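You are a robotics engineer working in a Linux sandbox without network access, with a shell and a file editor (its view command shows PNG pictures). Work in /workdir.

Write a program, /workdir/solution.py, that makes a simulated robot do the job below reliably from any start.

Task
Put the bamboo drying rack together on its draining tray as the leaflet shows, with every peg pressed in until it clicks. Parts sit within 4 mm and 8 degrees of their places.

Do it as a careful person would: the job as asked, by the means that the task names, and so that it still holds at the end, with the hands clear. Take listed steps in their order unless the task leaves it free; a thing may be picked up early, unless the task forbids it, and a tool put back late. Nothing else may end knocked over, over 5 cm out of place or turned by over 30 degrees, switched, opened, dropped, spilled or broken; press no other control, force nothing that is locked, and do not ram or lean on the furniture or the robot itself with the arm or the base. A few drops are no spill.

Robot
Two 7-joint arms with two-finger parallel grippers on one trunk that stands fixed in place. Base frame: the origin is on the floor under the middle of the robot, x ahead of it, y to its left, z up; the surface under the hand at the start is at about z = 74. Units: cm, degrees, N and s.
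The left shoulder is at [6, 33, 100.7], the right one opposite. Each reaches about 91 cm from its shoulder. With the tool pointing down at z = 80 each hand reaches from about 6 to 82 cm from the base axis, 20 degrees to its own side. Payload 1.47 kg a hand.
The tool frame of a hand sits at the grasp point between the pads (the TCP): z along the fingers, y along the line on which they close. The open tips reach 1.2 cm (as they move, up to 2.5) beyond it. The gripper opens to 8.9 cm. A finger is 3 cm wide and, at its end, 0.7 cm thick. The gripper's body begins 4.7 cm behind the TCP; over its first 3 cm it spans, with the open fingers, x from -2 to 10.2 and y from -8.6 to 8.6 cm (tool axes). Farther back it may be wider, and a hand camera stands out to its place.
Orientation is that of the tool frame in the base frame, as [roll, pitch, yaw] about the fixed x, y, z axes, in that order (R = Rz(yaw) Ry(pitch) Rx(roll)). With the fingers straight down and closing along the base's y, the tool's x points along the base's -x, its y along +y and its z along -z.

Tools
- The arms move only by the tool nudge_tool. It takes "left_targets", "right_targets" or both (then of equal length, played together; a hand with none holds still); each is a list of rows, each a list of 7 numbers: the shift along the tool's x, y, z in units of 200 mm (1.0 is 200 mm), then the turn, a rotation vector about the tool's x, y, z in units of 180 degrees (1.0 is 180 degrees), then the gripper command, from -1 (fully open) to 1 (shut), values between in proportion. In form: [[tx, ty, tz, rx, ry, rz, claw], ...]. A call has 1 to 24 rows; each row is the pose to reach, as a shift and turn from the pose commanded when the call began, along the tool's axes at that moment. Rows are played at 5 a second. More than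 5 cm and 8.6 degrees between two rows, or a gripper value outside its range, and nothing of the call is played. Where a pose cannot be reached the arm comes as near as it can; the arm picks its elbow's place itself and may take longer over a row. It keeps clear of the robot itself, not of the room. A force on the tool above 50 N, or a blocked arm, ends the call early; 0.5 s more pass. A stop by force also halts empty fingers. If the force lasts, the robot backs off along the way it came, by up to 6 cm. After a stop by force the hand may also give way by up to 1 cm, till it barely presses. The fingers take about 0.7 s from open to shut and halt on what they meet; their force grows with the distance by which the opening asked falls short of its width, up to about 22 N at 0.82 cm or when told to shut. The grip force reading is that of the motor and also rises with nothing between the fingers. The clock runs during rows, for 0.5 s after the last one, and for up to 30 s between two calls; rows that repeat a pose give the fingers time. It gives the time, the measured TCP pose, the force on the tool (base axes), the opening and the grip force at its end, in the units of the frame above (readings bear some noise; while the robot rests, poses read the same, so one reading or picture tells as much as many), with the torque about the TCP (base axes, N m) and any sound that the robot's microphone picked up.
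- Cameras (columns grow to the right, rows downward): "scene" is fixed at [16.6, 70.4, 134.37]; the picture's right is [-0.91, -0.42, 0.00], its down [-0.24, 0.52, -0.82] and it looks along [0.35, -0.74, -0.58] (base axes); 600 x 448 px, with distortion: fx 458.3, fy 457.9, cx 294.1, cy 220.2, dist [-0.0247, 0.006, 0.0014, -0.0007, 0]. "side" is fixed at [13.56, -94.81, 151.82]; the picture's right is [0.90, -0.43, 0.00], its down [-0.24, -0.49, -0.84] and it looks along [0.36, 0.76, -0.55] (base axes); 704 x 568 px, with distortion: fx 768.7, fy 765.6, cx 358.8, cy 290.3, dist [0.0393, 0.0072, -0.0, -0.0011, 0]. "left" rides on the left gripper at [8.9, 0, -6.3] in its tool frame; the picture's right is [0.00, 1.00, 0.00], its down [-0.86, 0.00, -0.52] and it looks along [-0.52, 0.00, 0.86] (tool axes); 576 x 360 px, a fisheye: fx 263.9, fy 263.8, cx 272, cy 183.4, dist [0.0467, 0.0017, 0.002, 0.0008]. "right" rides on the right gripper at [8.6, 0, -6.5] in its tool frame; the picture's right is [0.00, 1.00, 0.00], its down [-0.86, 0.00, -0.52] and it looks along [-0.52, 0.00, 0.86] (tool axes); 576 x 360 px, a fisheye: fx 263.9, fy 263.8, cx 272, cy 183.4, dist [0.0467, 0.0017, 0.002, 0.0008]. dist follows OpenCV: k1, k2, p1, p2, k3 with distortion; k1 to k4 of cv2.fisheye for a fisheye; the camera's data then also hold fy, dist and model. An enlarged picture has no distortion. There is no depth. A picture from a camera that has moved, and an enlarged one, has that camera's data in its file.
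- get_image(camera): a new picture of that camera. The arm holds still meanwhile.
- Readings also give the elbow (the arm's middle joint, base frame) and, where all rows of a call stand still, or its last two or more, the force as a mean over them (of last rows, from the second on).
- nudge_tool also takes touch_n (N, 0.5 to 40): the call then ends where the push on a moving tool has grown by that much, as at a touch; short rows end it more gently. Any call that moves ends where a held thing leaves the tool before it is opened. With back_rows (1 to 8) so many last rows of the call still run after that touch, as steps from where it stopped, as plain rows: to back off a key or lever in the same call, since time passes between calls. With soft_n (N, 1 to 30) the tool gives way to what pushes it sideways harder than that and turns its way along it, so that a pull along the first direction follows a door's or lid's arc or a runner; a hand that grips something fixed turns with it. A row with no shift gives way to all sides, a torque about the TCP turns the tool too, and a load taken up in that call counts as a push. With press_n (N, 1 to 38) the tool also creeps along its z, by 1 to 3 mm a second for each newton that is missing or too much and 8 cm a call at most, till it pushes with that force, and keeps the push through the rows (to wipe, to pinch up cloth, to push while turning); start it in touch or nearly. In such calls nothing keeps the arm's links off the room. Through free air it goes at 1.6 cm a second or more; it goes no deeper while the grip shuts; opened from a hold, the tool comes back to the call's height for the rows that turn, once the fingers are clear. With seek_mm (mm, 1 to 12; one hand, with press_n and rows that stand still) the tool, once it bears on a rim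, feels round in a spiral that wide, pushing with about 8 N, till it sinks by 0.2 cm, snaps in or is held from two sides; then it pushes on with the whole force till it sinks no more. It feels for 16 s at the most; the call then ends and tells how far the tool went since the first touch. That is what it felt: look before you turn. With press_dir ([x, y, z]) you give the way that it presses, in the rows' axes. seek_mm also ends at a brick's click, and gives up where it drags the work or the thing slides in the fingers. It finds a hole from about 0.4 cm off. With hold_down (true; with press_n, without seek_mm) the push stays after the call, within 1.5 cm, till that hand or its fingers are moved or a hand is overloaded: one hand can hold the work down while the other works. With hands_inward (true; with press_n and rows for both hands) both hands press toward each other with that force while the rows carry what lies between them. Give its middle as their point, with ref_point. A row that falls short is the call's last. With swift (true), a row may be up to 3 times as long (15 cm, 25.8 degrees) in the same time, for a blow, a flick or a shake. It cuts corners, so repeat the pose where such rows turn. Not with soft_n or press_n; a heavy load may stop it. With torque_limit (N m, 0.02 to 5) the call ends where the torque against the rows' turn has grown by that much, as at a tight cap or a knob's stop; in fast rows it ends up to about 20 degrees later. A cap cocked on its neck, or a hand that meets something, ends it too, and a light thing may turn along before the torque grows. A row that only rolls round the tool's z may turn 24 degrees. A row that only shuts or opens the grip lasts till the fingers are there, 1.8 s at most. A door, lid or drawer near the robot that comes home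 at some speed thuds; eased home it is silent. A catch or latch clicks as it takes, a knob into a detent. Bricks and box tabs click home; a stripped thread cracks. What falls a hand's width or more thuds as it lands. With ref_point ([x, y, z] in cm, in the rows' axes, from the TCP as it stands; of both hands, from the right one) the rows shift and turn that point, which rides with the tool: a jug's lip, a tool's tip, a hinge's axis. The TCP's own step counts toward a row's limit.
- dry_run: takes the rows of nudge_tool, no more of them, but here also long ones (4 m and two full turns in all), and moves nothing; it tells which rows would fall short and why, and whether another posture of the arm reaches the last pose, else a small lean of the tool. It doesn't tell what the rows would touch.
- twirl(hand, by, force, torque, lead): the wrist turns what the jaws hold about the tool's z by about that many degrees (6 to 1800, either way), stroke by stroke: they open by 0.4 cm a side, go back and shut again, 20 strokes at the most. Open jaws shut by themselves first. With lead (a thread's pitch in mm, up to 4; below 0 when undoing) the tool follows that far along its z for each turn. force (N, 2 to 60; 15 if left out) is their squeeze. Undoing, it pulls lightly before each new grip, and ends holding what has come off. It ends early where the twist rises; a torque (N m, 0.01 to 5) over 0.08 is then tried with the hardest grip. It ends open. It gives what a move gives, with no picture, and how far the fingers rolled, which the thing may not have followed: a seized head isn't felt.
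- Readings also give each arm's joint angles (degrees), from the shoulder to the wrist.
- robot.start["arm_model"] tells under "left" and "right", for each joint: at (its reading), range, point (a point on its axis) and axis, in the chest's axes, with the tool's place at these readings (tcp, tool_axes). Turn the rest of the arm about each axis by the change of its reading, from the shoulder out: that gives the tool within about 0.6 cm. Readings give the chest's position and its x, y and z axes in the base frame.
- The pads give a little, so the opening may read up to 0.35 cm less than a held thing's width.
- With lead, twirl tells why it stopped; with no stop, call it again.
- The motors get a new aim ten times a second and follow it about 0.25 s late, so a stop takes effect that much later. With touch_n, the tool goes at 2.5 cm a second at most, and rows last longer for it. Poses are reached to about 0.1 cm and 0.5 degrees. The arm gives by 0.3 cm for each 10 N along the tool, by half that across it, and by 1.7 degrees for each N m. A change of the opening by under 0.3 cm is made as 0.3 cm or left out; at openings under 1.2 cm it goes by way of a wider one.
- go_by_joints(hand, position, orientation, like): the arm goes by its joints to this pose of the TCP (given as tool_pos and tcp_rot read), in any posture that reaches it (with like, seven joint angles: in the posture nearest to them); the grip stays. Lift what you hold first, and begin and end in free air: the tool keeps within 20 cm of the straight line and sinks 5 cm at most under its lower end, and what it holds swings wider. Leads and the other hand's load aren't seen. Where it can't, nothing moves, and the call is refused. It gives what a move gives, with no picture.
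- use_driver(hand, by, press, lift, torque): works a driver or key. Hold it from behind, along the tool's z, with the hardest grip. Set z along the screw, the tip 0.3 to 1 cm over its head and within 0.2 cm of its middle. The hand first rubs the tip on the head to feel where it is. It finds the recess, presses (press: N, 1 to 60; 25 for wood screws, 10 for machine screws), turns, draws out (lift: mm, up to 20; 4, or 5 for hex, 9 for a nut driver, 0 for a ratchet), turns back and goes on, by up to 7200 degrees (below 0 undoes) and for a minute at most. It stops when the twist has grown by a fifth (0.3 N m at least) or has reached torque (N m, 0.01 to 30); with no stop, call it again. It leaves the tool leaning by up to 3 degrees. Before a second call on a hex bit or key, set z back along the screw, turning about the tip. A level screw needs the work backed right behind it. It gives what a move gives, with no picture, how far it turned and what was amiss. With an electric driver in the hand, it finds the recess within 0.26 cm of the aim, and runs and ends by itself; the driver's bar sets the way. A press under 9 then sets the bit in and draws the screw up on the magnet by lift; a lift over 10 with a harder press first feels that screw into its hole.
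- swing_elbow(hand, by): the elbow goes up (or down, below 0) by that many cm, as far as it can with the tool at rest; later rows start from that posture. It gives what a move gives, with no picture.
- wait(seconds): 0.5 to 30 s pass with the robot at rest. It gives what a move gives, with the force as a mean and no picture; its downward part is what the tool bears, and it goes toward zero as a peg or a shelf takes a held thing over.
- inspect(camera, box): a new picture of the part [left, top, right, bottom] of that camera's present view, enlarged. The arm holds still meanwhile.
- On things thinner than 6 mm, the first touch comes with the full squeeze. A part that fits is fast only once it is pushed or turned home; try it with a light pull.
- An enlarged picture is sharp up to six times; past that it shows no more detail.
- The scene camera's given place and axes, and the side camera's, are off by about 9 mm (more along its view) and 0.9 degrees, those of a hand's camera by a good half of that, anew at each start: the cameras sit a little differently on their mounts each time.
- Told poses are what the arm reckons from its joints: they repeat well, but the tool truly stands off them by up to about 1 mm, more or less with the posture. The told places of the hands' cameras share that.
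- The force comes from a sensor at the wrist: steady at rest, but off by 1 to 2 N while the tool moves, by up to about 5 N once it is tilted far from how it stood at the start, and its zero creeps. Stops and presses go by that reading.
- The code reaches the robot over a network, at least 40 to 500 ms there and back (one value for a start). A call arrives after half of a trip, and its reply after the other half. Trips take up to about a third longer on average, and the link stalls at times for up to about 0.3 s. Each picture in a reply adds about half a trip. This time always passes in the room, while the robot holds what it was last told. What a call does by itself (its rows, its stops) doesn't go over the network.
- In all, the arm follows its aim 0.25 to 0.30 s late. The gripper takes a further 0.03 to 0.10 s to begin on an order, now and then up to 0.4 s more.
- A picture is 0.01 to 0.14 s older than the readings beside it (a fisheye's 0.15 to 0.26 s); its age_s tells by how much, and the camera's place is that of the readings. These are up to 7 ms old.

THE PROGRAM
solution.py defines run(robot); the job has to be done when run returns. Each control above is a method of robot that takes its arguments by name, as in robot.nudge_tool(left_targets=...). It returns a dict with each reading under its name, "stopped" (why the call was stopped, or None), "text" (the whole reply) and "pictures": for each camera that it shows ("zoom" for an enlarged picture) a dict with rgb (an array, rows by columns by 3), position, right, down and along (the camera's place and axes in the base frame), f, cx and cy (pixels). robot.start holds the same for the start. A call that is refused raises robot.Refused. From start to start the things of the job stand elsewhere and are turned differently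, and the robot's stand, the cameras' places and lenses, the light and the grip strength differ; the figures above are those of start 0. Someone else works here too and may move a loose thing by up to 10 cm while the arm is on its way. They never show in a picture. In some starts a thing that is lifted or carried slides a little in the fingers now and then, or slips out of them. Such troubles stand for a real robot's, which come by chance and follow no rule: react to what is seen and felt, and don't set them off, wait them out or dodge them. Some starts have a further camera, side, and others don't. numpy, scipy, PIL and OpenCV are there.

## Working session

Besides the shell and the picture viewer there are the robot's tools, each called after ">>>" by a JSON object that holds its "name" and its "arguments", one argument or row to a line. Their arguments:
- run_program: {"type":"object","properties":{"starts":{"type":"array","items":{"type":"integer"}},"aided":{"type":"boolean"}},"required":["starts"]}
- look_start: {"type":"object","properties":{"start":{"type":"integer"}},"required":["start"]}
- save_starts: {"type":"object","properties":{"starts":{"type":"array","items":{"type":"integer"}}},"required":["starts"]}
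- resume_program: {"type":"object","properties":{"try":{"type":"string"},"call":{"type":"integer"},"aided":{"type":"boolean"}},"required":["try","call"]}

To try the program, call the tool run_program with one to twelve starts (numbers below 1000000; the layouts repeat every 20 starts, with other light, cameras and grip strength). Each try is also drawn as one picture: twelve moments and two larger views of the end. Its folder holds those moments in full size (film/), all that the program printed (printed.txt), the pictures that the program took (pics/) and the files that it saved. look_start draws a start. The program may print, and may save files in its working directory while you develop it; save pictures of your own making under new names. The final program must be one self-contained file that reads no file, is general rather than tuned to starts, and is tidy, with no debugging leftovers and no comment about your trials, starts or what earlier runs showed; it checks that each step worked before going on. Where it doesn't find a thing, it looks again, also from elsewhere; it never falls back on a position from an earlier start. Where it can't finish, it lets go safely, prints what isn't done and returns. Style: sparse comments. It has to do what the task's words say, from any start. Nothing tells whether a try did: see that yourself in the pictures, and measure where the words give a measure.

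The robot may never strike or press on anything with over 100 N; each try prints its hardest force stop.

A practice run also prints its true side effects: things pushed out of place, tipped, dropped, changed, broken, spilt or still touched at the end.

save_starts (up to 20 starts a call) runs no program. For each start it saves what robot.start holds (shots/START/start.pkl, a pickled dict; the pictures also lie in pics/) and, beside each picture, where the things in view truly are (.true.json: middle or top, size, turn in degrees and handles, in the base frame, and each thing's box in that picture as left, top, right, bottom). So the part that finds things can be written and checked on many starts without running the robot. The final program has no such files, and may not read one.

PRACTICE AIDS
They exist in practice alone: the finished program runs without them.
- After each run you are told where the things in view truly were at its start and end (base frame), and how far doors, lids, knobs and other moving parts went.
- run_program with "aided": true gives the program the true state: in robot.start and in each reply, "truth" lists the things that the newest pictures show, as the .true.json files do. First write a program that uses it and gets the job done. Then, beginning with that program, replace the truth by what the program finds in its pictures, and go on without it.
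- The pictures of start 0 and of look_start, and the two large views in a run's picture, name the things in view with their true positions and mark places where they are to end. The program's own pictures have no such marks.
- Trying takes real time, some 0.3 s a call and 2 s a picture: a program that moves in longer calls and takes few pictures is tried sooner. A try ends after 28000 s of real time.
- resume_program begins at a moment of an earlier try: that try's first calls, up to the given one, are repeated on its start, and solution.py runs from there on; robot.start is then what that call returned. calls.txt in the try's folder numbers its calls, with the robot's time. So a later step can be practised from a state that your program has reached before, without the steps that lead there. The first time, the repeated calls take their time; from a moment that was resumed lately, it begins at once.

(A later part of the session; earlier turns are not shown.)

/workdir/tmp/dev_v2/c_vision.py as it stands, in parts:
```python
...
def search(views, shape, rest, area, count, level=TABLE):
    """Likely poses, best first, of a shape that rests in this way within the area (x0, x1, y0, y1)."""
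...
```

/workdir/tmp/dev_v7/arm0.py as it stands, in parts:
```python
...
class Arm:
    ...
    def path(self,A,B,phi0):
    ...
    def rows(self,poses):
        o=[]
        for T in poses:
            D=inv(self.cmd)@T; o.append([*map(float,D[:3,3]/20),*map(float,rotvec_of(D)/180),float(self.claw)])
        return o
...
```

>>> {"name": "run_program", "arguments": {
  "starts": [510,511,512,513,514,515,516,517,518,519]
}}

```text
start 510: the program ran to its end; ended at 748 s after 311 calls; force stops 0; side effects: none; picture: runs/027_start510/film.png
truly, at the start (base frame, cm): notched rail middle [44.8, -3.9, 75.6], turned -87.0 degrees; notched rail middle [52.0, 0.1, 75.6], turned -94.0 degrees; drilled slat middle [43.6, 28.0, 75.0], turned 4.0 degrees; drilled slat middle [52.2, 31.0, 75.0], turned 159.0 degrees; drilled slat middle [61.0, 26.0, 75.0], turned -164.0 degrees; drilled slat middle [78.6, 28.9, 75.0], turned -175.0 degrees; cup shelf middle [69.5, 29.4, 74.8], turned 6.0 degrees; chopstick cup middle [44.8, -28.5, 79.0], turned 51.0 degrees; bamboo peg middle [53.0, -22.0, 79.1], turned -92.0 degrees; bamboo peg middle [52.9, -26.5, 79.1], turned -92.0 degrees; bamboo peg middle [57.4, -22.2, 79.1], turned -92.0 degrees; bamboo peg middle [57.3, -26.7, 79.1], turned -92.0 degrees; bamboo peg middle [61.8, -22.4, 79.1], turned -92.0 degrees; bamboo peg middle [61.7, -26.9, 79.1], turned -92.0 degrees; bamboo peg middle [66.2, -22.5, 79.1], turned -92.0 degrees; bamboo peg middle [66.1, -27.0, 79.1], turned -92.0 degrees
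truly, at the end (base frame, cm): notched rail middle [71.2, 1.4, 76.0], turned -90.0 degrees; notched rail middle [59.2, 1.4, 76.0], turned -90.0 degrees; drilled slat middle [65.2, 3.2, 77.2], turned 90.0 degrees; drilled slat middle [65.1, 7.6, 77.2], turned 90.0 degrees; drilled slat middle [65.1, 11.9, 77.2], turned -90.0 degrees; drilled slat middle [65.2, -1.2, 77.2], turned 90.0 degrees; cup shelf middle [65.3, -7.5, 77.0], turned 90.0 degrees; chopstick cup middle [65.4, -7.5, 79.4], turned 69.0 degrees; bamboo peg middle [62.2, 12.0, 81.6], turned -3.0 degrees; bamboo peg middle [68.1, 7.6, 81.5], turned -26.0 degrees; bamboo peg middle [62.1, 7.6, 81.5], turned -50.0 degrees; bamboo peg middle [68.2, 3.2, 81.5], turned -14.0 degrees; bamboo peg middle [68.1, 11.9, 81.5], turned -50.0 degrees; bamboo peg middle [62.1, -1.2, 81.5], turned -62.0 degrees; bamboo peg middle [62.2, 3.2, 81.5], turned -74.0 degrees; bamboo peg middle [68.2, -1.2, 81.5], turned -26.0 degrees
The rack is assembled.

start 511: the program ran to its end; ended at 761 s after 306 calls; force stops 0; side effects: none; picture: runs/027_start511/film.png
truly, at the start (base frame, cm): notched rail middle [48.9, 3.8, 75.6], turned -91.0 degrees; notched rail middle [57.2, 2.7, 75.6], turned -91.0 degrees; drilled slat middle [50.4, 33.8, 75.0], turned -178.0 degrees; drilled slat middle [55.5, 29.3, 75.0], turned -9.0 degrees; drilled slat middle [61.6, 35.9, 75.0], turned -6.0 degrees; drilled slat middle [71.3, 32.3, 75.0], turned -9.0 degrees; cup shelf middle [79.9, 32.8, 74.8], turned -178.0 degrees; chopstick cup middle [75.9, -16.2, 79.0], turned 115.0 degrees; bamboo peg middle [48.9, -16.8, 79.1], turned -81.0 degrees; bamboo peg middle [49.6, -21.2, 79.1], turned -81.0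 degrees; bamboo peg middle [53.3, -16.1, 79.1], turned -81.0 degrees; bamboo peg middle [54.0, -20.5, 79.1], turned -81.0 degrees; bamboo peg middle [57.6, -15.4, 79.1], turned -81.0 degrees; bamboo peg middle [58.3, -19.9, 79.1], turned -81.0 degrees; bamboo peg middle [62.0, -14.7, 79.1], turned -81.0 degrees; bamboo peg middle [62.7, -19.2, 79.1], turned -81.0 degrees
truly, at the end (base frame, cm): notched rail middle [76.2, 6.3, 76.0], turned -90.0 degrees; notched rail middle [64.2, 6.3, 76.0], turned -90.0 degrees; drilled slat middle [70.2, 3.7, 77.2], turned -90.0 degrees; drilled slat middle [70.2, 8.1, 77.2], turned -90.0 degrees; drilled slat middle [70.3, 16.9, 77.2], turned -90.0 degrees; drilled slat middle [70.3, 12.5, 77.2], turned -90.0 degrees; cup shelf middle [70.3, -2.5, 77.0], turned -90.0 degrees; chopstick cup middle [70.3, -2.4, 79.4], turned 132.0 degrees; bamboo peg middle [67.2, 3.7, 81.5], turned -15.0 degrees; bamboo peg middle [73.2, 3.6, 81.5], turned -51.0 degrees; bamboo peg middle [73.3, 12.5, 81.5], turned 10.0 degrees; bamboo peg middle [67.2, 8.1, 81.5], turned -51.0 degrees; bamboo peg middle [73.3, 16.9, 81.5], turned -75.0 degrees; bamboo peg middle [73.2, 8.1, 81.5], turned -40.0 degrees; bamboo peg middle [67.3, 16.9, 81.5], turned -87.0 degrees; bamboo peg middle [67.3, 12.6, 81.5], turned -15.0 degrees
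The rack is assembled.

start 512: the program ran to its end; ended at 641 s after 292 calls; force stops 0; side effects: none; picture: runs/027_start512/film.png
truly, at the start (base frame, cm): notched rail middle [45.1, 6.3, 75.6], turned -90.0 degrees; notched rail middle [48.3, 7.4, 75.6], turned 89.0 degrees; drilled slat middle [41.5, 24.3, 75.0], turned -179.0 degrees; drilled slat middle [48.7, 31.6, 75.0], turned 5.0 degrees; drilled slat middle [56.7, 35.1, 75.0], turned -177.0 degrees; drilled slat middle [63.5, 35.4, 75.0], turned -10.0 degrees; cup shelf middle [80.2, 29.3, 74.8], turned -172.0 degrees; chopstick cup middle [68.2, -15.5, 79.0], turned 2.0 degrees; bamboo peg middle [47.9, -15.2, 79.1], turned -118.0 degrees; bamboo peg middle [45.8, -19.1, 79.1], turned -118.0 degrees; bamboo peg middle [51.8, -17.2, 79.1], turned -118.0 degrees; bamboo peg middle [49.7, -21.2, 79.1], turned -118.0 degrees; bamboo peg middle [55.7, -19.3, 79.1], turned -118.0 degrees; bamboo peg middle [53.6, -23.3, 79.1], turned -118.0 degrees; bamboo peg middle [59.6, -21.4, 79.1], turned -118.0 degrees; bamboo peg middle [57.5, -25.3, 79.1], turned -118.0 degrees
truly, at the end (base frame, cm): notched rail middle [71.2, 6.3, 76.0], turned -90.0 degrees; notched rail middle [59.2, 6.3, 76.0], turned -90.0 degrees; drilled slat middle [65.1, 16.9, 77.2], turned -90.0 degrees; drilled slat middle [65.2, 8.2, 77.2], turned 90.0 degrees; drilled slat middle [65.1, 3.8, 77.2], turned -90.0 degrees; drilled slat middle [65.2, 12.6, 77.2], turned -90.0 degrees; cup shelf middle [65.2, -2.4, 77.0], turned -90.0 degrees; chopstick cup middle [65.1, -2.4, 79.4], turned 152.0 degrees; bamboo peg middle [62.2, 12.6, 81.5], turned -87.0 degrees; bamboo peg middle [68.1, 16.9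, 81.5], turned -52.0 degrees; bamboo peg middle [62.1, 16.9, 81.5], turned -27.0 degrees; bamboo peg middle [68.2, 12.6, 81.5], turned -63.0 degrees; bamboo peg middle [68.2, 8.2, 81.5], turned -63.0 degrees; bamboo peg middle [62.2, 8.2, 81.5], turned -63.0 degrees; bamboo peg middle [62.1, 3.8, 81.5], turned -99.0 degrees; bamboo peg middle [68.1, 3.8, 81.5], turned -87.0 degrees
The rack is assembled.

start 513: the program ran to its end; ended at 726 s after 338 calls; force stops 0; side effects: none; picture: runs/027_start513/film.png
truly, at the start (base frame, cm): notched rail middle [44.8, -3.8, 75.6], turned -93.0 degrees; notched rail middle [52.9, -2.6, 75.6], turned -90.0 degrees; drilled slat middle [44.0, 20.7, 75.0], turned -6.0 degrees; drilled slat middle [49.1, 20.6, 75.0], turned 0.0 degrees; drilled slat middle [78.3, 13.7, 75.0], turned -3.0 degrees; drilled slat middle [59.6, 27.7, 75.0], turned -142.0 degrees; cup shelf middle [70.9, 29.2, 74.8], turned 0.0 degrees; chopstick cup middle [73.4, -19.0, 79.0], turned 25.0 degrees; bamboo peg middle [46.8, -21.3, 79.1], turned -95.0 degrees; bamboo peg middle [46.4, -25.8, 79.1], turned -95.0 degrees; bamboo peg middle [51.2, -21.7, 79.1], turned -95.0 degrees; bamboo peg middle [50.8, -26.2, 79.1], turned -95.0 degrees; bamboo peg middle [55.6, -22.1, 79.1], turned -95.0 degrees; bamboo peg middle [55.2, -26.6, 79.1], turned -95.0 degrees; bamboo peg middle [60.0, -22.5, 79.1], turned -95.0 degrees; bamboo peg middle [59.6, -27.0, 79.1], turned -95.0 degrees
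truly, at the end (base frame, cm): notched rail middle [71.1, 1.4, 76.0], turned -90.0 degrees; notched rail middle [59.1, 1.4, 76.0], turned -90.0 degrees; drilled slat middle [65.2, 3.2, 77.2], turned 90.0 degrees; drilled slat middle [65.1, 7.6, 77.2], turned 90.0 degrees; drilled slat middle [65.2, -1.2, 77.2], turned 90.0 degrees; drilled slat middle [65.1, 12.0, 77.2], turned -90.0 degrees; cup shelf middle [65.2, -7.4, 77.0], turned 90.0 degrees; chopstick cup middle [65.3, -7.4, 79.4], turned 19.0 degrees; bamboo peg middle [62.1, 12.0, 81.5], turned -63.0 degrees; bamboo peg middle [62.1, 7.6, 81.5], turned -42.0 degrees; bamboo peg middle [68.1, 7.6, 81.5], turned -40.0 degrees; bamboo peg middle [68.2, 3.2, 81.5], turned -18.0 degrees; bamboo peg middle [62.1, 3.2, 81.5], turned -98.0 degrees; bamboo peg middle [68.2, -1.2, 81.5], turned -42.0 degrees; bamboo peg middle [68.1, 12.0, 81.5], turned -55.0 degrees; bamboo peg middle [62.2, -1.2, 81.5], turned -65.0 degrees
The rack is assembled.

start 514: the program ran to its end; ended at 605 s after 293 calls; force stops 0; side effects: none; picture: runs/027_start514/film.png
truly, at the start (base frame, cm): notched rail middle [35.6, 1.6, 75.6], turned -88.0 degrees; notched rail middle [40.6, 5.8, 75.6], turned -85.0 degrees; drilled slat middle [34.8, 27.9, 75.0], turned 1.0 degrees; drilled slat middle [40.6, 33.9, 75.0], turned 170.0 degrees; drilled slat middle [46.4, 33.7, 75.0], turned -5.0 degrees; drilled slat middle [70.9, 18.1, 75.0], turned 8.0 degrees; cup shelf middle [56.8, 32.5, 74.8], turned -4.0 degrees; chopstick cup middle [71.9, -20.6, 79.0], turned -93.0 degrees; bamboo peg middle [45.5, -19.8, 79.1], turned -88.0 degrees; bamboo peg middle [45.7, -24.3, 79.1], turned -88.0 degrees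; bamboo peg middle [49.9, -19.6, 79.1], turned -88.0 degrees; bamboo peg middle [50.0, -24.1, 79.1], turned -88.0 degrees; bamboo peg middle [54.3, -19.4, 79.1], turned -88.0 degrees; bamboo peg middle [54.4, -23.9, 79.1], turned -88.0 degrees; bamboo peg middle [58.7, -19.2, 79.1], turned -88.0 degrees; bamboo peg middle [58.8, -23.7, 79.1], turned -88.0 degrees
truly, at the end (base frame, cm): notched rail middle [49.1, 6.7, 76.0], turned -91.0 degrees; notched rail middle [61.1, 6.6, 76.0], turned -91.0 degrees; drilled slat middle [55.1, 12.8, 77.2], turned 89.0 degrees; drilled slat middle [55.2, 8.4, 77.2], turned 89.0 degrees; drilled slat middle [55.1, 4.0, 77.2], turned -91.0 degrees; drilled slat middle [55.2, 17.2, 77.2], turned 90.0 degrees; cup shelf middle [55.0, -2.2, 77.0], turned -91.0 degrees; chopstick cup middle [55.0, -2.1, 79.4], turned -76.0 degrees; bamboo peg middle [58.2, 8.4, 81.5], turned -71.0 degrees; bamboo peg middle [52.2, 8.4, 81.5], turned -58.0 degrees; bamboo peg middle [58.1, 12.8, 81.5], turned 39.0 degrees; bamboo peg middle [52.1, 12.8, 81.5], turned 74.0 degrees; bamboo peg middle [58.1, 4.0, 81.5], turned -69.0 degrees; bamboo peg middle [52.1, 4.1, 81.5], turned -59.0 degrees; bamboo peg middle [58.2, 17.2, 81.5], turned 25.0 degrees; bamboo peg middle [52.2, 17.2, 81.5], turned 63.0 degrees
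The rack is assembled.

start 515: the program ran to its end; ended at 719 s after 281 calls; force stops 0; side effects: none; picture: runs/027_start515/film.png
truly, at the start (base frame, cm): notched rail middle [50.8, -25.3, 75.6], turned -10.0 degrees; notched rail middle [39.0, 5.1, 75.6], turned -94.0 degrees; drilled slat middle [34.2, 33.0, 75.0], turned 1.0 degrees; drilled slat middle [37.9, 30.1, 75.0], turned 1.0 degrees; drilled slat middle [46.5, 36.2, 75.0], turned -174.0 degrees; drilled slat middle [51.0, 31.8, 75.0], turned 1.0 degrees; cup shelf middle [58.2, 32.6, 74.8], turned -180.0 degrees; chopstick cup middle [59.2, -14.3, 79.0], turned 48.0 degrees; bamboo peg middle [34.3, -12.8, 79.1], turned -96.0 degrees; bamboo peg middle [33.8, -17.2, 79.1], turned -96.0 degrees; bamboo peg middle [38.7, -13.2, 79.1], turned -96.0 degrees; bamboo peg middle [38.2, -17.7, 79.1], turned -96.0 degrees; bamboo peg middle [43.1, -13.7, 79.1], turned -96.0 degrees; bamboo peg middle [42.6, -18.2, 79.1], turned -96.0 degrees; bamboo peg middle [47.4, -14.2, 79.1], turned -96.0 degrees; bamboo peg middle [46.9, -18.7, 79.1], turned -96.0 degrees
truly, at the end (base frame, cm): notched rail middle [49.2, 6.2, 76.0], turned -90.0 degrees; notched rail middle [61.2, 6.3, 76.0], turned -90.0 degrees; drilled slat middle [55.2, 3.7, 77.2], turned -90.0 degrees; drilled slat middle [55.2, 8.1, 77.2], turned 90.0 degrees; drilled slat middle [55.2, 16.8, 77.2], turned 90.0 degrees; drilled slat middle [55.2, 12.4, 77.2], turned 90.0 degrees; cup shelf middle [55.3, -2.6, 77.0], turned -90.0 degrees; chopstick cup middle [55.3, -2.5, 79.4], turned 66.0 degrees; bamboo peg middle [58.2, 3.7, 81.5], turned -107.0 degrees; bamboo peg middle [52.1, 3.6, 81.5], turned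 -88.0 degrees; bamboo peg middle [58.2, 12.4, 81.5], turned 4.0 degrees; bamboo peg middle [52.2, 16.8, 81.5], turned 42.0 degrees; bamboo peg middle [58.2, 16.8, 81.5], turned 16.0 degrees; bamboo peg middle [58.2, 8.1, 81.5], turned -78.0 degrees; bamboo peg middle [52.2, 12.4, 81.5], turned 54.0 degrees; bamboo peg middle [52.2, 8.1, 81.6], turned -68.0 degrees
The rack is assembled.

start 516: the program ran to its end; ended at 747 s after 293 calls; force stops 0; side effects: none; picture: runs/027_start516/film.png
truly, at the start (base frame, cm): notched rail middle [34.1, 3.9, 75.6], turned 90.0 degrees; notched rail middle [41.1, 7.4, 75.6], turned -83.0 degrees; drilled slat middle [34.6, 33.7, 75.0], turned -166.0 degrees; drilled slat middle [41.7, 31.4, 75.0], turned -2.0 degrees; drilled slat middle [47.1, 32.7, 75.0], turned 9.0 degrees; drilled slat middle [55.3, 32.0, 75.0], turned -1.0 degrees; cup shelf middle [67.0, 36.0, 74.8], turned 99.0 degrees; chopstick cup middle [62.1, -15.1, 79.0], turned 93.0 degrees; bamboo peg middle [35.8, -14.5, 79.1], turned -108.0 degrees; bamboo peg middle [34.4, -18.7, 79.1], turned -108.0 degrees; bamboo peg middle [40.0, -15.8, 79.1], turned -108.0 degrees; bamboo peg middle [38.6, -20.1, 79.1], turned -108.0 degrees; bamboo peg middle [44.1, -17.2, 79.1], turned -108.0 degrees; bamboo peg middle [42.8, -21.4, 79.1], turned -108.0 degrees; bamboo peg middle [48.3, -18.5, 79.1], turned -108.0 degrees; bamboo peg middle [47.0, -22.8, 79.1], turned -108.0 degrees
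truly, at the end (base frame, cm): notched rail middle [49.1, 6.2, 76.0], turned -90.0 degrees; notched rail middle [61.1, 6.3, 76.0], turned -90.0 degrees; drilled slat middle [55.1, 16.9, 77.2], turned -90.0 degrees; drilled slat middle [55.1, 3.7, 77.2], turned -90.0 degrees; drilled slat middle [55.2, 12.4, 77.2], turned 90.0 degrees; drilled slat middle [55.1, 8.1, 77.2], turned 90.0 degrees; cup shelf middle [55.2, -2.5, 77.0], turned 90.0 degrees; chopstick cup middle [55.2, -2.5, 79.4], turned 110.0 degrees; bamboo peg middle [52.2, 12.4, 81.5], turned -103.0 degrees; bamboo peg middle [52.0, 3.7, 81.5], turned -103.0 degrees; bamboo peg middle [52.1, 8.1, 81.5], turned -92.0 degrees; bamboo peg middle [58.1, 3.7, 81.5], turned -91.0 degrees; bamboo peg middle [52.1, 16.9, 81.5], turned 28.0 degrees; bamboo peg middle [58.2, 12.4, 81.5], turned 5.0 degrees; bamboo peg middle [58.1, 16.9, 81.5], turned 17.0 degrees; bamboo peg middle [58.1, 8.1, 81.5], turned 41.0 degrees
The rack is assembled.

start 517: the program ran to its end; ended at 671 s after 282 calls; force stops 0; side effects: none; picture: runs/027_start517/film.png
truly, at the start (base frame, cm): notched rail middle [39.0, -7.9, 75.6], turned -81.0 degrees; notched rail middle [31.7, -2.2, 75.6], turned 93.0 degrees; drilled slat middle [36.4, 20.5, 75.0], turned 1.0 degrees; drilled slat middle [40.8, 16.8, 75.0], turned 5.0 degrees; drilled slat middle [45.3, 21.3, 75.0], turned 2.0 degrees; drilled slat middle [50.4, 19.3, 75.0], turned 1.0 degrees; cup shelf middle [62.7, 21.5, 74.8], turned -88.0 degrees; chopstick cup middle [38.7, -39.5, 79.0], turned -57.0 degrees; bamboo peg middle [36.5, -28.0, 79.1], turned -90.0 degrees; bamboo peg middle [36.5, -32.5, 79.1], turned -90.0 degrees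; bamboo peg middle [40.9, -28.0, 79.1], turned -90.0 degrees; bamboo peg middle [40.9, -32.5, 79.1], turned -90.0 degrees; bamboo peg middle [45.3, -28.0, 79.1], turned -90.0 degrees; bamboo peg middle [45.3, -32.5, 79.1], turned -90.0 degrees; bamboo peg middle [49.7, -28.0, 79.1], turned -90.0 degrees; bamboo peg middle [49.7, -32.5, 79.1], turned -90.0 degrees
truly, at the end (base frame, cm): notched rail middle [61.2, -8.7, 76.0], turned -90.0 degrees; notched rail middle [49.2, -8.7, 76.0], turned -90.0 degrees; drilled slat middle [55.1, -11.3, 77.2], turned 90.0 degrees; drilled slat middle [55.1, -6.9, 77.2], turned 90.0 degrees; drilled slat middle [55.1, 1.9, 77.2], turned 90.0 degrees; drilled slat middle [55.2, -2.5, 77.2], turned 90.0 degrees; cup shelf middle [55.2, -17.6, 77.0], turned -90.0 degrees; chopstick cup middle [55.3, -17.6, 79.4], turned -27.0 degrees; bamboo peg middle [58.1, -11.3, 81.5], turned -72.0 degrees; bamboo peg middle [52.1, -11.3, 81.5], turned -72.0 degrees; bamboo peg middle [58.2, -2.5, 81.5], turned -60.0 degrees; bamboo peg middle [52.2, -2.5, 81.5], turned -60.0 degrees; bamboo peg middle [58.1, -6.9, 81.5], turned -73.0 degrees; bamboo peg middle [52.1, -6.9, 81.5], turned -60.0 degrees; bamboo peg middle [58.1, 1.9, 81.5], turned -60.0 degrees; bamboo peg middle [52.1, 1.9, 81.5], turned -60.0 degrees
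The rack is assembled.

start 518: the program ran to its end; ended at 617 s after 283 calls; force stops 0; side effects: none; picture: runs/027_start518/film.png
truly, at the start (base frame, cm): notched rail middle [49.4, -13.3, 75.6], turned -92.0 degrees; notched rail middle [55.1, -9.9, 75.6], turned -82.0 degrees; drilled slat middle [48.1, 21.4, 75.0], turned -4.0 degrees; drilled slat middle [54.0, 19.7, 75.0], turned 2.0 degrees; drilled slat middle [61.2, 17.7, 75.0], turned -8.0 degrees; drilled slat middle [68.2, 17.8, 75.0], turned 169.0 degrees; cup shelf middle [77.7, 17.2, 74.8], turned 12.0 degrees; chopstick cup middle [76.9, -32.3, 79.0], turned 138.0 degrees; bamboo peg middle [51.9, -30.2, 79.1], turned -90.0 degrees; bamboo peg middle [51.8, -34.7, 79.1], turned -90.0 degrees; bamboo peg middle [56.3, -30.2, 79.1], turned -90.0 degrees; bamboo peg middle [56.2, -34.7, 79.1], turned -90.0 degrees; bamboo peg middle [60.7, -30.2, 79.1], turned -90.0 degrees; bamboo peg middle [60.6, -34.7, 79.1], turned -90.0 degrees; bamboo peg middle [65.1, -30.3, 79.1], turned -90.0 degrees; bamboo peg middle [65.0, -34.8, 79.1], turned -90.0 degrees
truly, at the end (base frame, cm): notched rail middle [76.1, -8.6, 76.0], turned -90.0 degrees; notched rail middle [64.1, -8.6, 76.0], turned -90.0 degrees; drilled slat middle [70.2, -2.4, 77.2], turned 90.0 degrees; drilled slat middle [70.2, 2.0, 77.2], turned 90.0 degrees; drilled slat middle [70.1, -6.8, 77.2], turned 90.0 degrees; drilled slat middle [70.2, -11.2, 77.2], turned -90.0 degrees; cup shelf middle [70.2, -17.4, 77.0], turned 90.0 degrees; chopstick cup middle [70.3, -17.3, 79.4], turned 95.0 degrees; bamboo peg middle [73.2, 2.0, 81.5], turned -13.0 degrees; bamboo peg middle [67.1, -11.2, 81.5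], turned -59.0 degrees; bamboo peg middle [67.2, -2.4, 81.5], turned -48.0 degrees; bamboo peg middle [73.2, -2.4, 81.5], turned -72.0 degrees; bamboo peg middle [67.2, 2.0, 81.5], turned 0.0 degrees; bamboo peg middle [73.1, -6.8, 81.5], turned -36.0 degrees; bamboo peg middle [67.1, -6.8, 81.5], turned -72.0 degrees; bamboo peg middle [73.2, -11.2, 81.5], turned -12.0 degrees
The rack is assembled.

start 519: the program ran to its end; ended at 621 s after 277 calls; force stops 0; side effects: none; picture: runs/027_start519/film.png
truly, at the start (base frame, cm): notched rail middle [35.0, -2.6, 75.6], turned 81.0 degrees; notched rail middle [42.3, -4.9, 75.6], turned -89.0 degrees; drilled slat middle [35.8, 21.7, 75.0], turned -166.0 degrees; drilled slat middle [42.3, 21.1, 75.0], turned -2.0 degrees; drilled slat middle [47.8, 21.6, 75.0], turned -1.0 degrees; drilled slat middle [56.9, 22.0, 75.0], turned 168.0 degrees; cup shelf middle [70.8, 27.6, 74.8], turned -99.0 degrees; chopstick cup middle [36.6, -36.0, 79.0], turned 145.0 degrees; bamboo peg middle [38.0, -25.0, 79.1], turned -84.0 degrees; bamboo peg middle [38.5, -29.5, 79.1], turned -84.0 degrees; bamboo peg middle [42.4, -24.5, 79.1], turned -84.0 degrees; bamboo peg middle [42.9, -29.0, 79.1], turned -84.0 degrees; bamboo peg middle [46.8, -24.1, 79.1], turned -84.0 degrees; bamboo peg middle [47.3, -28.5, 79.1], turned -84.0 degrees; bamboo peg middle [51.2, -23.6, 79.1], turned -84.0 degrees; bamboo peg middle [51.6, -28.1, 79.1], turned -84.0 degrees
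truly, at the end (base frame, cm): notched rail middle [49.2, -3.8, 76.0], turned -90.0 degrees; notched rail middle [61.2, -3.8, 76.0], turned -90.0 degrees; drilled slat middle [55.2, 6.8, 77.2], turned -90.0 degrees; drilled slat middle [55.2, 2.4, 77.2], turned 90.0 degrees; drilled slat middle [55.2, -2.0, 77.2], turned 90.0 degrees; drilled slat middle [55.2, -6.4, 77.2], turned 90.0 degrees; cup shelf middle [55.2, -12.6, 77.0], turned -90.0 degrees; chopstick cup middle [55.3, -12.6, 79.4], turned 175.0 degrees; bamboo peg middle [52.2, -6.4, 81.5], turned -66.0 degrees; bamboo peg middle [58.2, -6.4, 81.5], turned -66.0 degrees; bamboo peg middle [52.1, -2.0, 81.5], turned -66.0 degrees; bamboo peg middle [58.2, -2.0, 81.5], turned -54.0 degrees; bamboo peg middle [58.2, 2.4, 81.5], turned -66.0 degrees; bamboo peg middle [52.2, 2.4, 81.6], turned -55.0 degrees; bamboo peg middle [58.2, 6.8, 81.5], turned -66.0 degrees; bamboo peg middle [52.2, 6.8, 81.5], turned -42.0 degrees
The rack is assembled.
```

```bash
cd /workdir; for d in runs/02[67]_*; do echo $d pics $(grep -c get_image $d/calls.txt) calls $(wc -l < $d/calls.txt); done; grep -h -o "SURVEY tray [^;]*" runs/*_start[234]14/log.txt; for d in runs/*_start[234]14; do grep "observe tray" $d/log.txt | sed -n '1p;$p' | cut -c1-120; done; ls runs/027_start514/pics | head -4; cat runs/027_start514/pics/$(ls runs/027_start514/pics | grep json | sed -n 8p) | head -c 900; awk '{print $4,$5,$6}' runs/027_start514/calls.txt | sort | uniq -c
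```

```text
runs/026_start500 pics 68 calls 292
runs/026_start501 pics 68 calls 277
runs/026_start502 pics 68 calls 308
runs/026_start503 pics 84 calls 359
runs/026_start504 pics 68 calls 284
runs/026_start505 pics 69 calls 393
runs/026_start506 pics 68 calls 278
runs/026_start507 pics 74 calls 294
runs/026_start508 pics 78 calls 327
runs/026_start509 pics 68 calls 288
runs/027_start510 pics 77 calls 311
runs/027_start511 pics 76 calls 306
runs/027_start512 pics 70 calls 292
runs/027_start513 pics 79 calls 338
runs/027_start514 pics 68 calls 293
runs/027_start515 pics 68 calls 281
runs/027_start516 pics 68 calls 293
runs/027_start517 pics 72 calls 282
runs/027_start518 pics 68 calls 283
runs/027_start519 pics 68 calls 277
SURVEY tray [55.04, 6.2] -90
SURVEY tray [55.28, 6.27] -90
   observe tray at [55.06, 6.32, 74.0] d[0.02, 0.11, 0.0, 0.0, 0.0, 0.04] s1.00/124 0.04 
   observe tray at [55.09, 6.53, 74.01] d[0.01, -0.02, 0.01, -0.01, 0.02, -0.05] s0.86/5295 -0.06 
   observe tray at [55.16, 6.26, 74.0] d[-0.12, -0.01, -0.0, 0.0, 0.0, -0.03] s1.00/123 -0.02 
   observe tray at [55.3, 6.29, 74.0] d[0.01, -0.01, 0.0, -0.0, 0.01, -0.01] s0.82/5290 -0.05 
000_left.json
000_left.png
000_right.json
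000_right.png
{"position": [49.06, -22.72, 106.1], "right": [-0.9732, -0.169, -0.1558], "down": [-0.223, 0.8581, 0.4624], "along": [0.0555, 0.4848, -0.8729], "f": 263.9, "cx": 272.0, "cy": 183.4, "fy": 263.8, "dist": [0.0467, 0.0017, 0.002, 0.0008], "model": "fisheye", "age_s": 0.208}     68 get_image  
      2 go_by_joints  
    223 nudge_tool  
```

View /workdir/runs/027_start514/film.png

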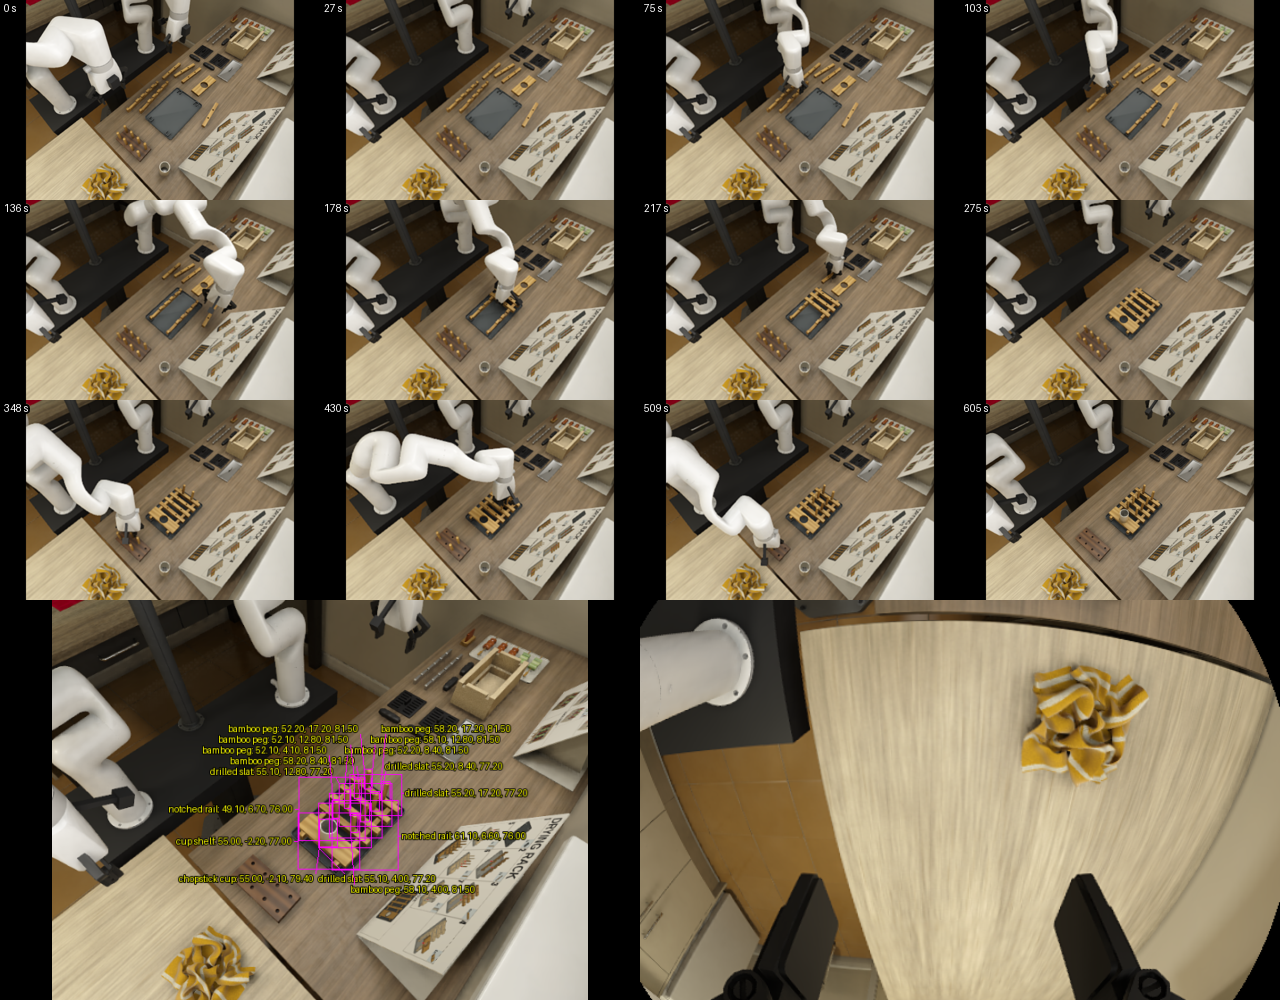

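```bash
cd /workdir; python - <<'EOF'
import re,glob,numpy as np
for d in sorted(glob.glob('runs/0[12][0-9]_start*/log.txt')):
    if d[5:8] not in ('017','018','019','020','022','023','025'): continue
    slot='';rows=[]
    for l in open(d):
        if l.startswith('=='): slot=l[3:].strip()
        m=re.search(r'observe tray at \[([-\d.]+), ([-\d.]+), [-\d.]+\] d\[.*\] s([\d.]+)/(\d+)',l)
        if m and int(m[4])>400: rows.append((slot,float(m[1]),float(m[2])))
    if not rows: continue
    a=np.array([r[1:] for r in rows]); s=np.median(a[:4],0); e=np.median(a[-4:],0)
    print(d[5:17], np.round(e-s,2), '<<<' if np.linalg.norm(e-s)>0.2 else '')
EOF
d=$(ls -d runs/*_start214); grep -E "^==|observe tray|short" $d/log.txt | cut -c1-100 | awk '{printf "%s | ", $0} /^==/{print ""}' | sed 's/observe tray at //g; s/ d\[[^]]*\]//g; s/  */ /g' | cut -c1-330
```

```text
017_start102 [0. 0.] 
017_start104 [ 0.02 -0.01] 
017_start108 [0. 0.] 
017_start115 [0.17 0.13] <<<
018_start102 [-0.09 -0.02] 
018_start104 [0. 0.] 
018_start109 [0. 0.] 
018_start115 [0.14 0.04] 
019_start200 [0.15 0.21] <<<
019_start201 [0.05 0.11] 
019_start202 [0.17 0.05] 
019_start203 [0.1  0.11] 
019_start204 [0.   0.08] 
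019_start205 [0.21 0.26] <<<
019_start206 [0.1  0.02] 
019_start207 [0.1 0.2] <<<
019_start208 [0.21 0.04] <<<
019_start209 [0.11 0.04] 
020_start210 [ 0.02 -0.07] 
020_start211 [0.02 0.  ] 
020_start212 [0.13 0.  ] 
020_start213 [ 0.15 -0.06] 
020_start214 [0.06 0.12] 
020_start215 [0.03 0.07] 
020_start216 [0.01 0.33] <<<
020_start217 [0.37 0.12] <<<
020_start218 [0.35 0.03] <<<
020_start219 [0.09 0.07] 
022_start400 [0.06 0.06] 
022_start402 [ 0.2  -0.07] <<<
022_start405 [0.13 0.07] 
022_start406 [0.09 0.04] 
022_start407 [0.1  0.06] 
022_start410 [0.11 0.19] <<<
022_start414 [0.07 0.05] 
022_start418 [0.14 0.08] 
023_start400 [0.32 0.04] <<<
023_start402 [1.13 0.44] <<<
023_start405 [1.1  0.25] <<<
023_start418 [0.01 0.06] 
025_start428 [ 0.18 -0.09] <<<
025_start431 [0.22 0.18] <<<
025_start432 [-0.05  0.1 ] 
025_start437 [ 0.15 -0.13] 
== far rail | 
 [55.06, 6.32, 74.0] s1.00/124 0.04 | short -0.01 True | [55.05, 6.31, 74.0] s1.00/130 0.1 | == near rail | 
 [55.12, 6.28, 74.0] s0.94/197 -0.06 | [55.06, 6.33, 74.0] s0.88/341 0.03 | short 0.42 True | short -0.01 True | [55.04, 6.49, 74.0] s0.93/308 0.02 | == slat 1 | 
 [55.02, 6.48, 74.0] s0.92/308 0.06 | [54.93, 6.57, 74.0] s0.92/125 0.01 | [55.03, 6.42, 74.0] s0.88/453 -0.0 | short 0.05 True | [55.04, 6.45, 74.0] s0.89/628 -0.01 | == slat 2 | 
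 [54.99, 6.49, 74.0] s0.88/609 0.01 | short 0.17 True | short 0.17 True | short 0.15 True | [55.07, 6.43, 74.0] s0.88/755 0.08 | == slat 3 | 
 [55.15, 6.47, 74.0] s0.87/91 0.01 | [55.08, 6.39, 74.0] s0.85/734 0.12 | short 0.01 True | [55.09, 6.4, 74.0] s0.86/854 0.05 | == slat 4 | 
 [55.04, 6.3, 74.0] s0.87/846 0.04 | short 0.87 True | short 0.04 True | [55.11, 6.33, 74.0] s0.91/934 0.04 | == cup shelf | 
 [55.02, 6.35, 74.0] s0.95/603 -0.01 | short 0.44 True | short 0.05 True | [55.03, 6.42, 74.0] s0.93/1013 0.02 | == far peg of slat 1 | 
 [55.15, 6.47, 74.0] s0.98/581 0.07 | short 0.99 [0.0, 0.0] [-0.0, -0.15] | short 0.81 [0.18, 0.0] [0.25, -0.06] | == near peg of slat 1 | 
 [55.09, 6.46, 74.0] s0.94/603 0.08 | short 0.99 [0.0, 0.0] [0.0, -0.05] | short 1.0 [0.18, 0.0] [0.14, -0.0] | short 0.99 [-0.18, 0.0] [-0.1, -0.01] | short 0.99 [0.09, -0.16] [0.07, -0.16] | short 0.99 [0.09, 0.16] [0.11, 0.15] | short 0.96 [0.36, 0.0] [0.26, 0.01] | short 0.99 [-0.09, -0.16] [-0.04, -0.16] | short 0.99 [-0.09
 [55.1, 6.51, 74.0] s0.92/919 0.16 | short 0.98 [0.0, 0.0] [0.03, -0.05] | short 0.97 [0.18, 0.0] [0.2, 0.05] | short 0.97 [-0.18, 0.0] [-0.2, -0.05] | short 0.97 [0.09, -0.16] [0.13, -0.1] | short 0.98 [0.09, 0.16] [0.07, 0.1] | short 0.82 [0.36, 0.0] [0.35, -0.02] | == near peg of slat 2 | 
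 [55.06, 6.5, 74.0] s0.81/1078 0.11 | short 0.98 [0.0, 0.0] [-0.01, 0.02] | short 0.89 [0.18, 0.0] [0.16, -0.02] | == far peg of slat 3 | 
 [55.18, 6.45, 74.0] s0.83/1084 0.13 | short 0.99 [0.0, 0.0] [0.02, -0.02] | == near peg of slat 3 | 
 [55.15, 6.48, 74.0] s0.82/1135 0.1 | short 0.8 [0.0, 0.0] [0.07, 0.04] | == far peg of slat 4 | 
 [55.13, 6.44, 74.0] s0.87/1029 0.07 | short 0.79 [0.0, 0.0] [0.01, 0.06] | == near peg of slat 4 | 
 [55.1, 6.53, 74.0] s0.87/1095 0.16 | short 0.98 [0.0, 0.0] [0.03, -0.01] | short 0.81 [0.18, 0.0] [0.11, 0.04] | == cup | 
 [55.23, 6.43, 74.0] s0.89/867 0.15 | short 0.02 | [55.27, 6.44, 74.0] s0.88/1159 0.08 | == CHECK | 
 [55.09, 6.59, 74.0] s0.87/1334 0.04 | [55.09, 6.56, 74.0] s0.86/2618 0.01 | [55.09, 6.55, 74.0] s0.87/3939 0.02 | [55.09, 6.53, 74.01] s0.86/5295 -0.06 | 
```

```bash
cd /workdir; f=$(ls shots/0/pics/*scene*.true.json 2>/dev/null || ls shots/*/pics/*scene*.true.json | head -1); echo $f; python - "$f" <<'EOF'
import json,sys
T=json.load(open(sys.argv[1]))
print(type(T), list(T) if isinstance(T,dict) else len(T))
things=T['things'] if isinstance(T,dict) else T
seen=set()
for t in things:
    if t.get('name') not in seen: seen.add(t.get('name')); print(str(t)[:400])
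if isinstance(T,dict):
    for k in T:
        if k!='things': print(k,str(T[k])[:600])
EOF
```

```text
shots/0/pics/000_scene.true.json
<class 'dict'> ['time_s', 'things']
{'name': 'notched rail', 'centre': [38.6, -1.6, 75.6], 'size': [26.0, 1.4, 3.2], 'yaw': -85.0, 'tilt': 0, 'foot_top_z': [74.0, 77.2], 'box': [316, 201, 357, 287]}
{'name': 'drilled slat', 'centre': [40.7, 29.5, 75.0], 'size': [1.8, 17.0, 2.0], 'yaw': -1.0, 'tilt': 0, 'foot_top_z': [74.0, 76.0], 'box': [224, 307, 287, 396]}
{'name': 'cup shelf', 'centre': [69.3, 24.1, 74.8], 'size': [5.6, 17.0, 1.6], 'yaw': -84.0, 'tilt': 0, 'foot_top_z': [74.0, 75.6], 'box': [92, 255, 187, 300]}
{'name': 'chopstick cup', 'centre': [76.6, -10.1, 79.0], 'size': [4.4, 4.4, 10.0], 'yaw': -35.0, 'tilt': 0, 'foot_top_z': [74.0, 84.0], 'box': [194, 147, 217, 191]}
{'name': 'bamboo peg', 'centre': [49.9, -25.7, 79.1], 'size': [1.3, 1.3, 8.5], 'yaw': -81.0, 'tilt': 0, 'foot_top_z': [74.9, 83.4], 'box': [326, 147, 333, 176]}
time_s 0.0
```

```bash
cd /workdir; python - <<'EOF'
import glob,json,os,numpy as np
for r in ('026_start503','026_start505','026_start507','026_start508','027_start510','027_start511','027_start512','027_start513','027_start517'):
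    fs=[f for f in sorted(glob.glob(f'runs/{r}/pics/*.json')) if not os.path.basename(f).startswith('000')]
    out=[]
    for i,f in enumerate(fs[8:-4],8):
        p=json.load(open(f))['position']; out.append((i,f,p))
    # views of a search stand 25 cm above the table
    s=[(i,os.path.basename(f)[:-5],np.round(p).astype(int).tolist()) for i,f,p in out if abs(p[2]-99)<0.15]
    print(r,s)
EOF
```

```text
026_start503 [(36, '151_right', [58, -22, 99]), (41, '184_right', [55, -12, 99]), (42, '186_right', [44, -10, 99]), (43, '189_right', [49, -22, 99]), (44, '192_right', [50, -8, 99])]
026_start505 [(36, '146_right', [44, -18, 99]), (42, '185_right', [52, -17, 99]), (61, '414_right', [81, -24, 99])]
026_start507 [(18, '078_left', [42, 23, 99]), (19, '081_left', [35, 32, 99]), (20, '084_left', [31, 19, 99]), (21, '087_left', [41, 30, 99]), (66, '312_right', [74, -15, 99])]
026_start508 [(12, '055_left', [78, 1, 99]), (13, '057_left', [68, 12, 99]), (14, '061_left', [62, 0, 99]), (15, '064_left', [78, 7, 99]), (46, '189_right', [60, -22, 99]), (49, '207_right', [68, -24, 99]), (58, '272_right', [73, -27, 99]), (64, '308_right', [76, -21, 99])]
027_start510 [(30, '122_left', [80, 27, 99]), (31, '124_left', [71, 34, 99]), (32, '128_left', [70, 21, 99]), (33, '130_left', [77, 33, 99]), (51, '217_right', [55, -29, 99])]
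027_start511 [(41, '176_left', [63, -17, 99]), (47, '216_right', [65, -20, 99]), (62, '308_right', [81, -15, 99]), (64, '315_right', [80, -9, 99]), (65, '317_right', [65, -7, 99]), (66, '320_right', [69, -20, 99]), (67, '322_right', [71, -6, 99]), (68, '325_right', [81, -15, 99])]
027_start512 [(41, '181_right', [54, -19, 99]), (50, '238_right', [58, -21, 99])]
027_start513 [(33, '145_left', [78, 29, 99]), (34, '147_left', [69, 36, 99]), (35, '150_left', [68, 23, 99]), (36, '153_left', [75, 35, 99]), (39, '163_left', [83, 25, 99]), (40, '165_left', [69, 33, 99]), (41, '169_left', [68, 20, 99]), (42, '171_left', [80, 31, 99]), (53, '231_right', [53, -23, 99]), (71, '358_right', [78, -22, 99])]
027_start517 [(12, '049_right', [36, 3, 99]), (13, '051_right', [25, 0, 99]), (14, '055_right', [35, -8, 99]), (15, '058_right', [30, 5, 99])]
```

```bash
cd /workdir; python - <<'EOF'
import glob,os,cv2,numpy as np
rows=[]
for r,idx in (('026_start503',(38,39,40,42)),('026_start507',(15,16,17,19)),('026_start508',(9,10,11,13)),('027_start510',(27,28,29,31)),('027_start511',(61,62,63,65)),('027_start513',(30,31,32,34)),('027_start513',(37,38,40,43)),('027_start517',(9,10,11,13))):
    fs=[f for f in sorted(glob.glob(f'runs/{r}/pics/*.png')) if not os.path.basename(f).startswith('000')]
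    ims=[]
    for i in idx:
        im=cv2.resize(cv2.imread(fs[i]),(352,220),interpolation=cv2.INTER_AREA); cv2.putText(im,f'{r[-3:]} {i}',(4,16),0,0.55,(0,255,255),2); ims.append(im)
    rows.append(np.hstack(ims))
cv2.imwrite('tmp/a.png',np.vstack(rows[:4])); cv2.imwrite('tmp/b.png',np.vstack(rows[4:]))
EOF
```

```text
(no output)
```

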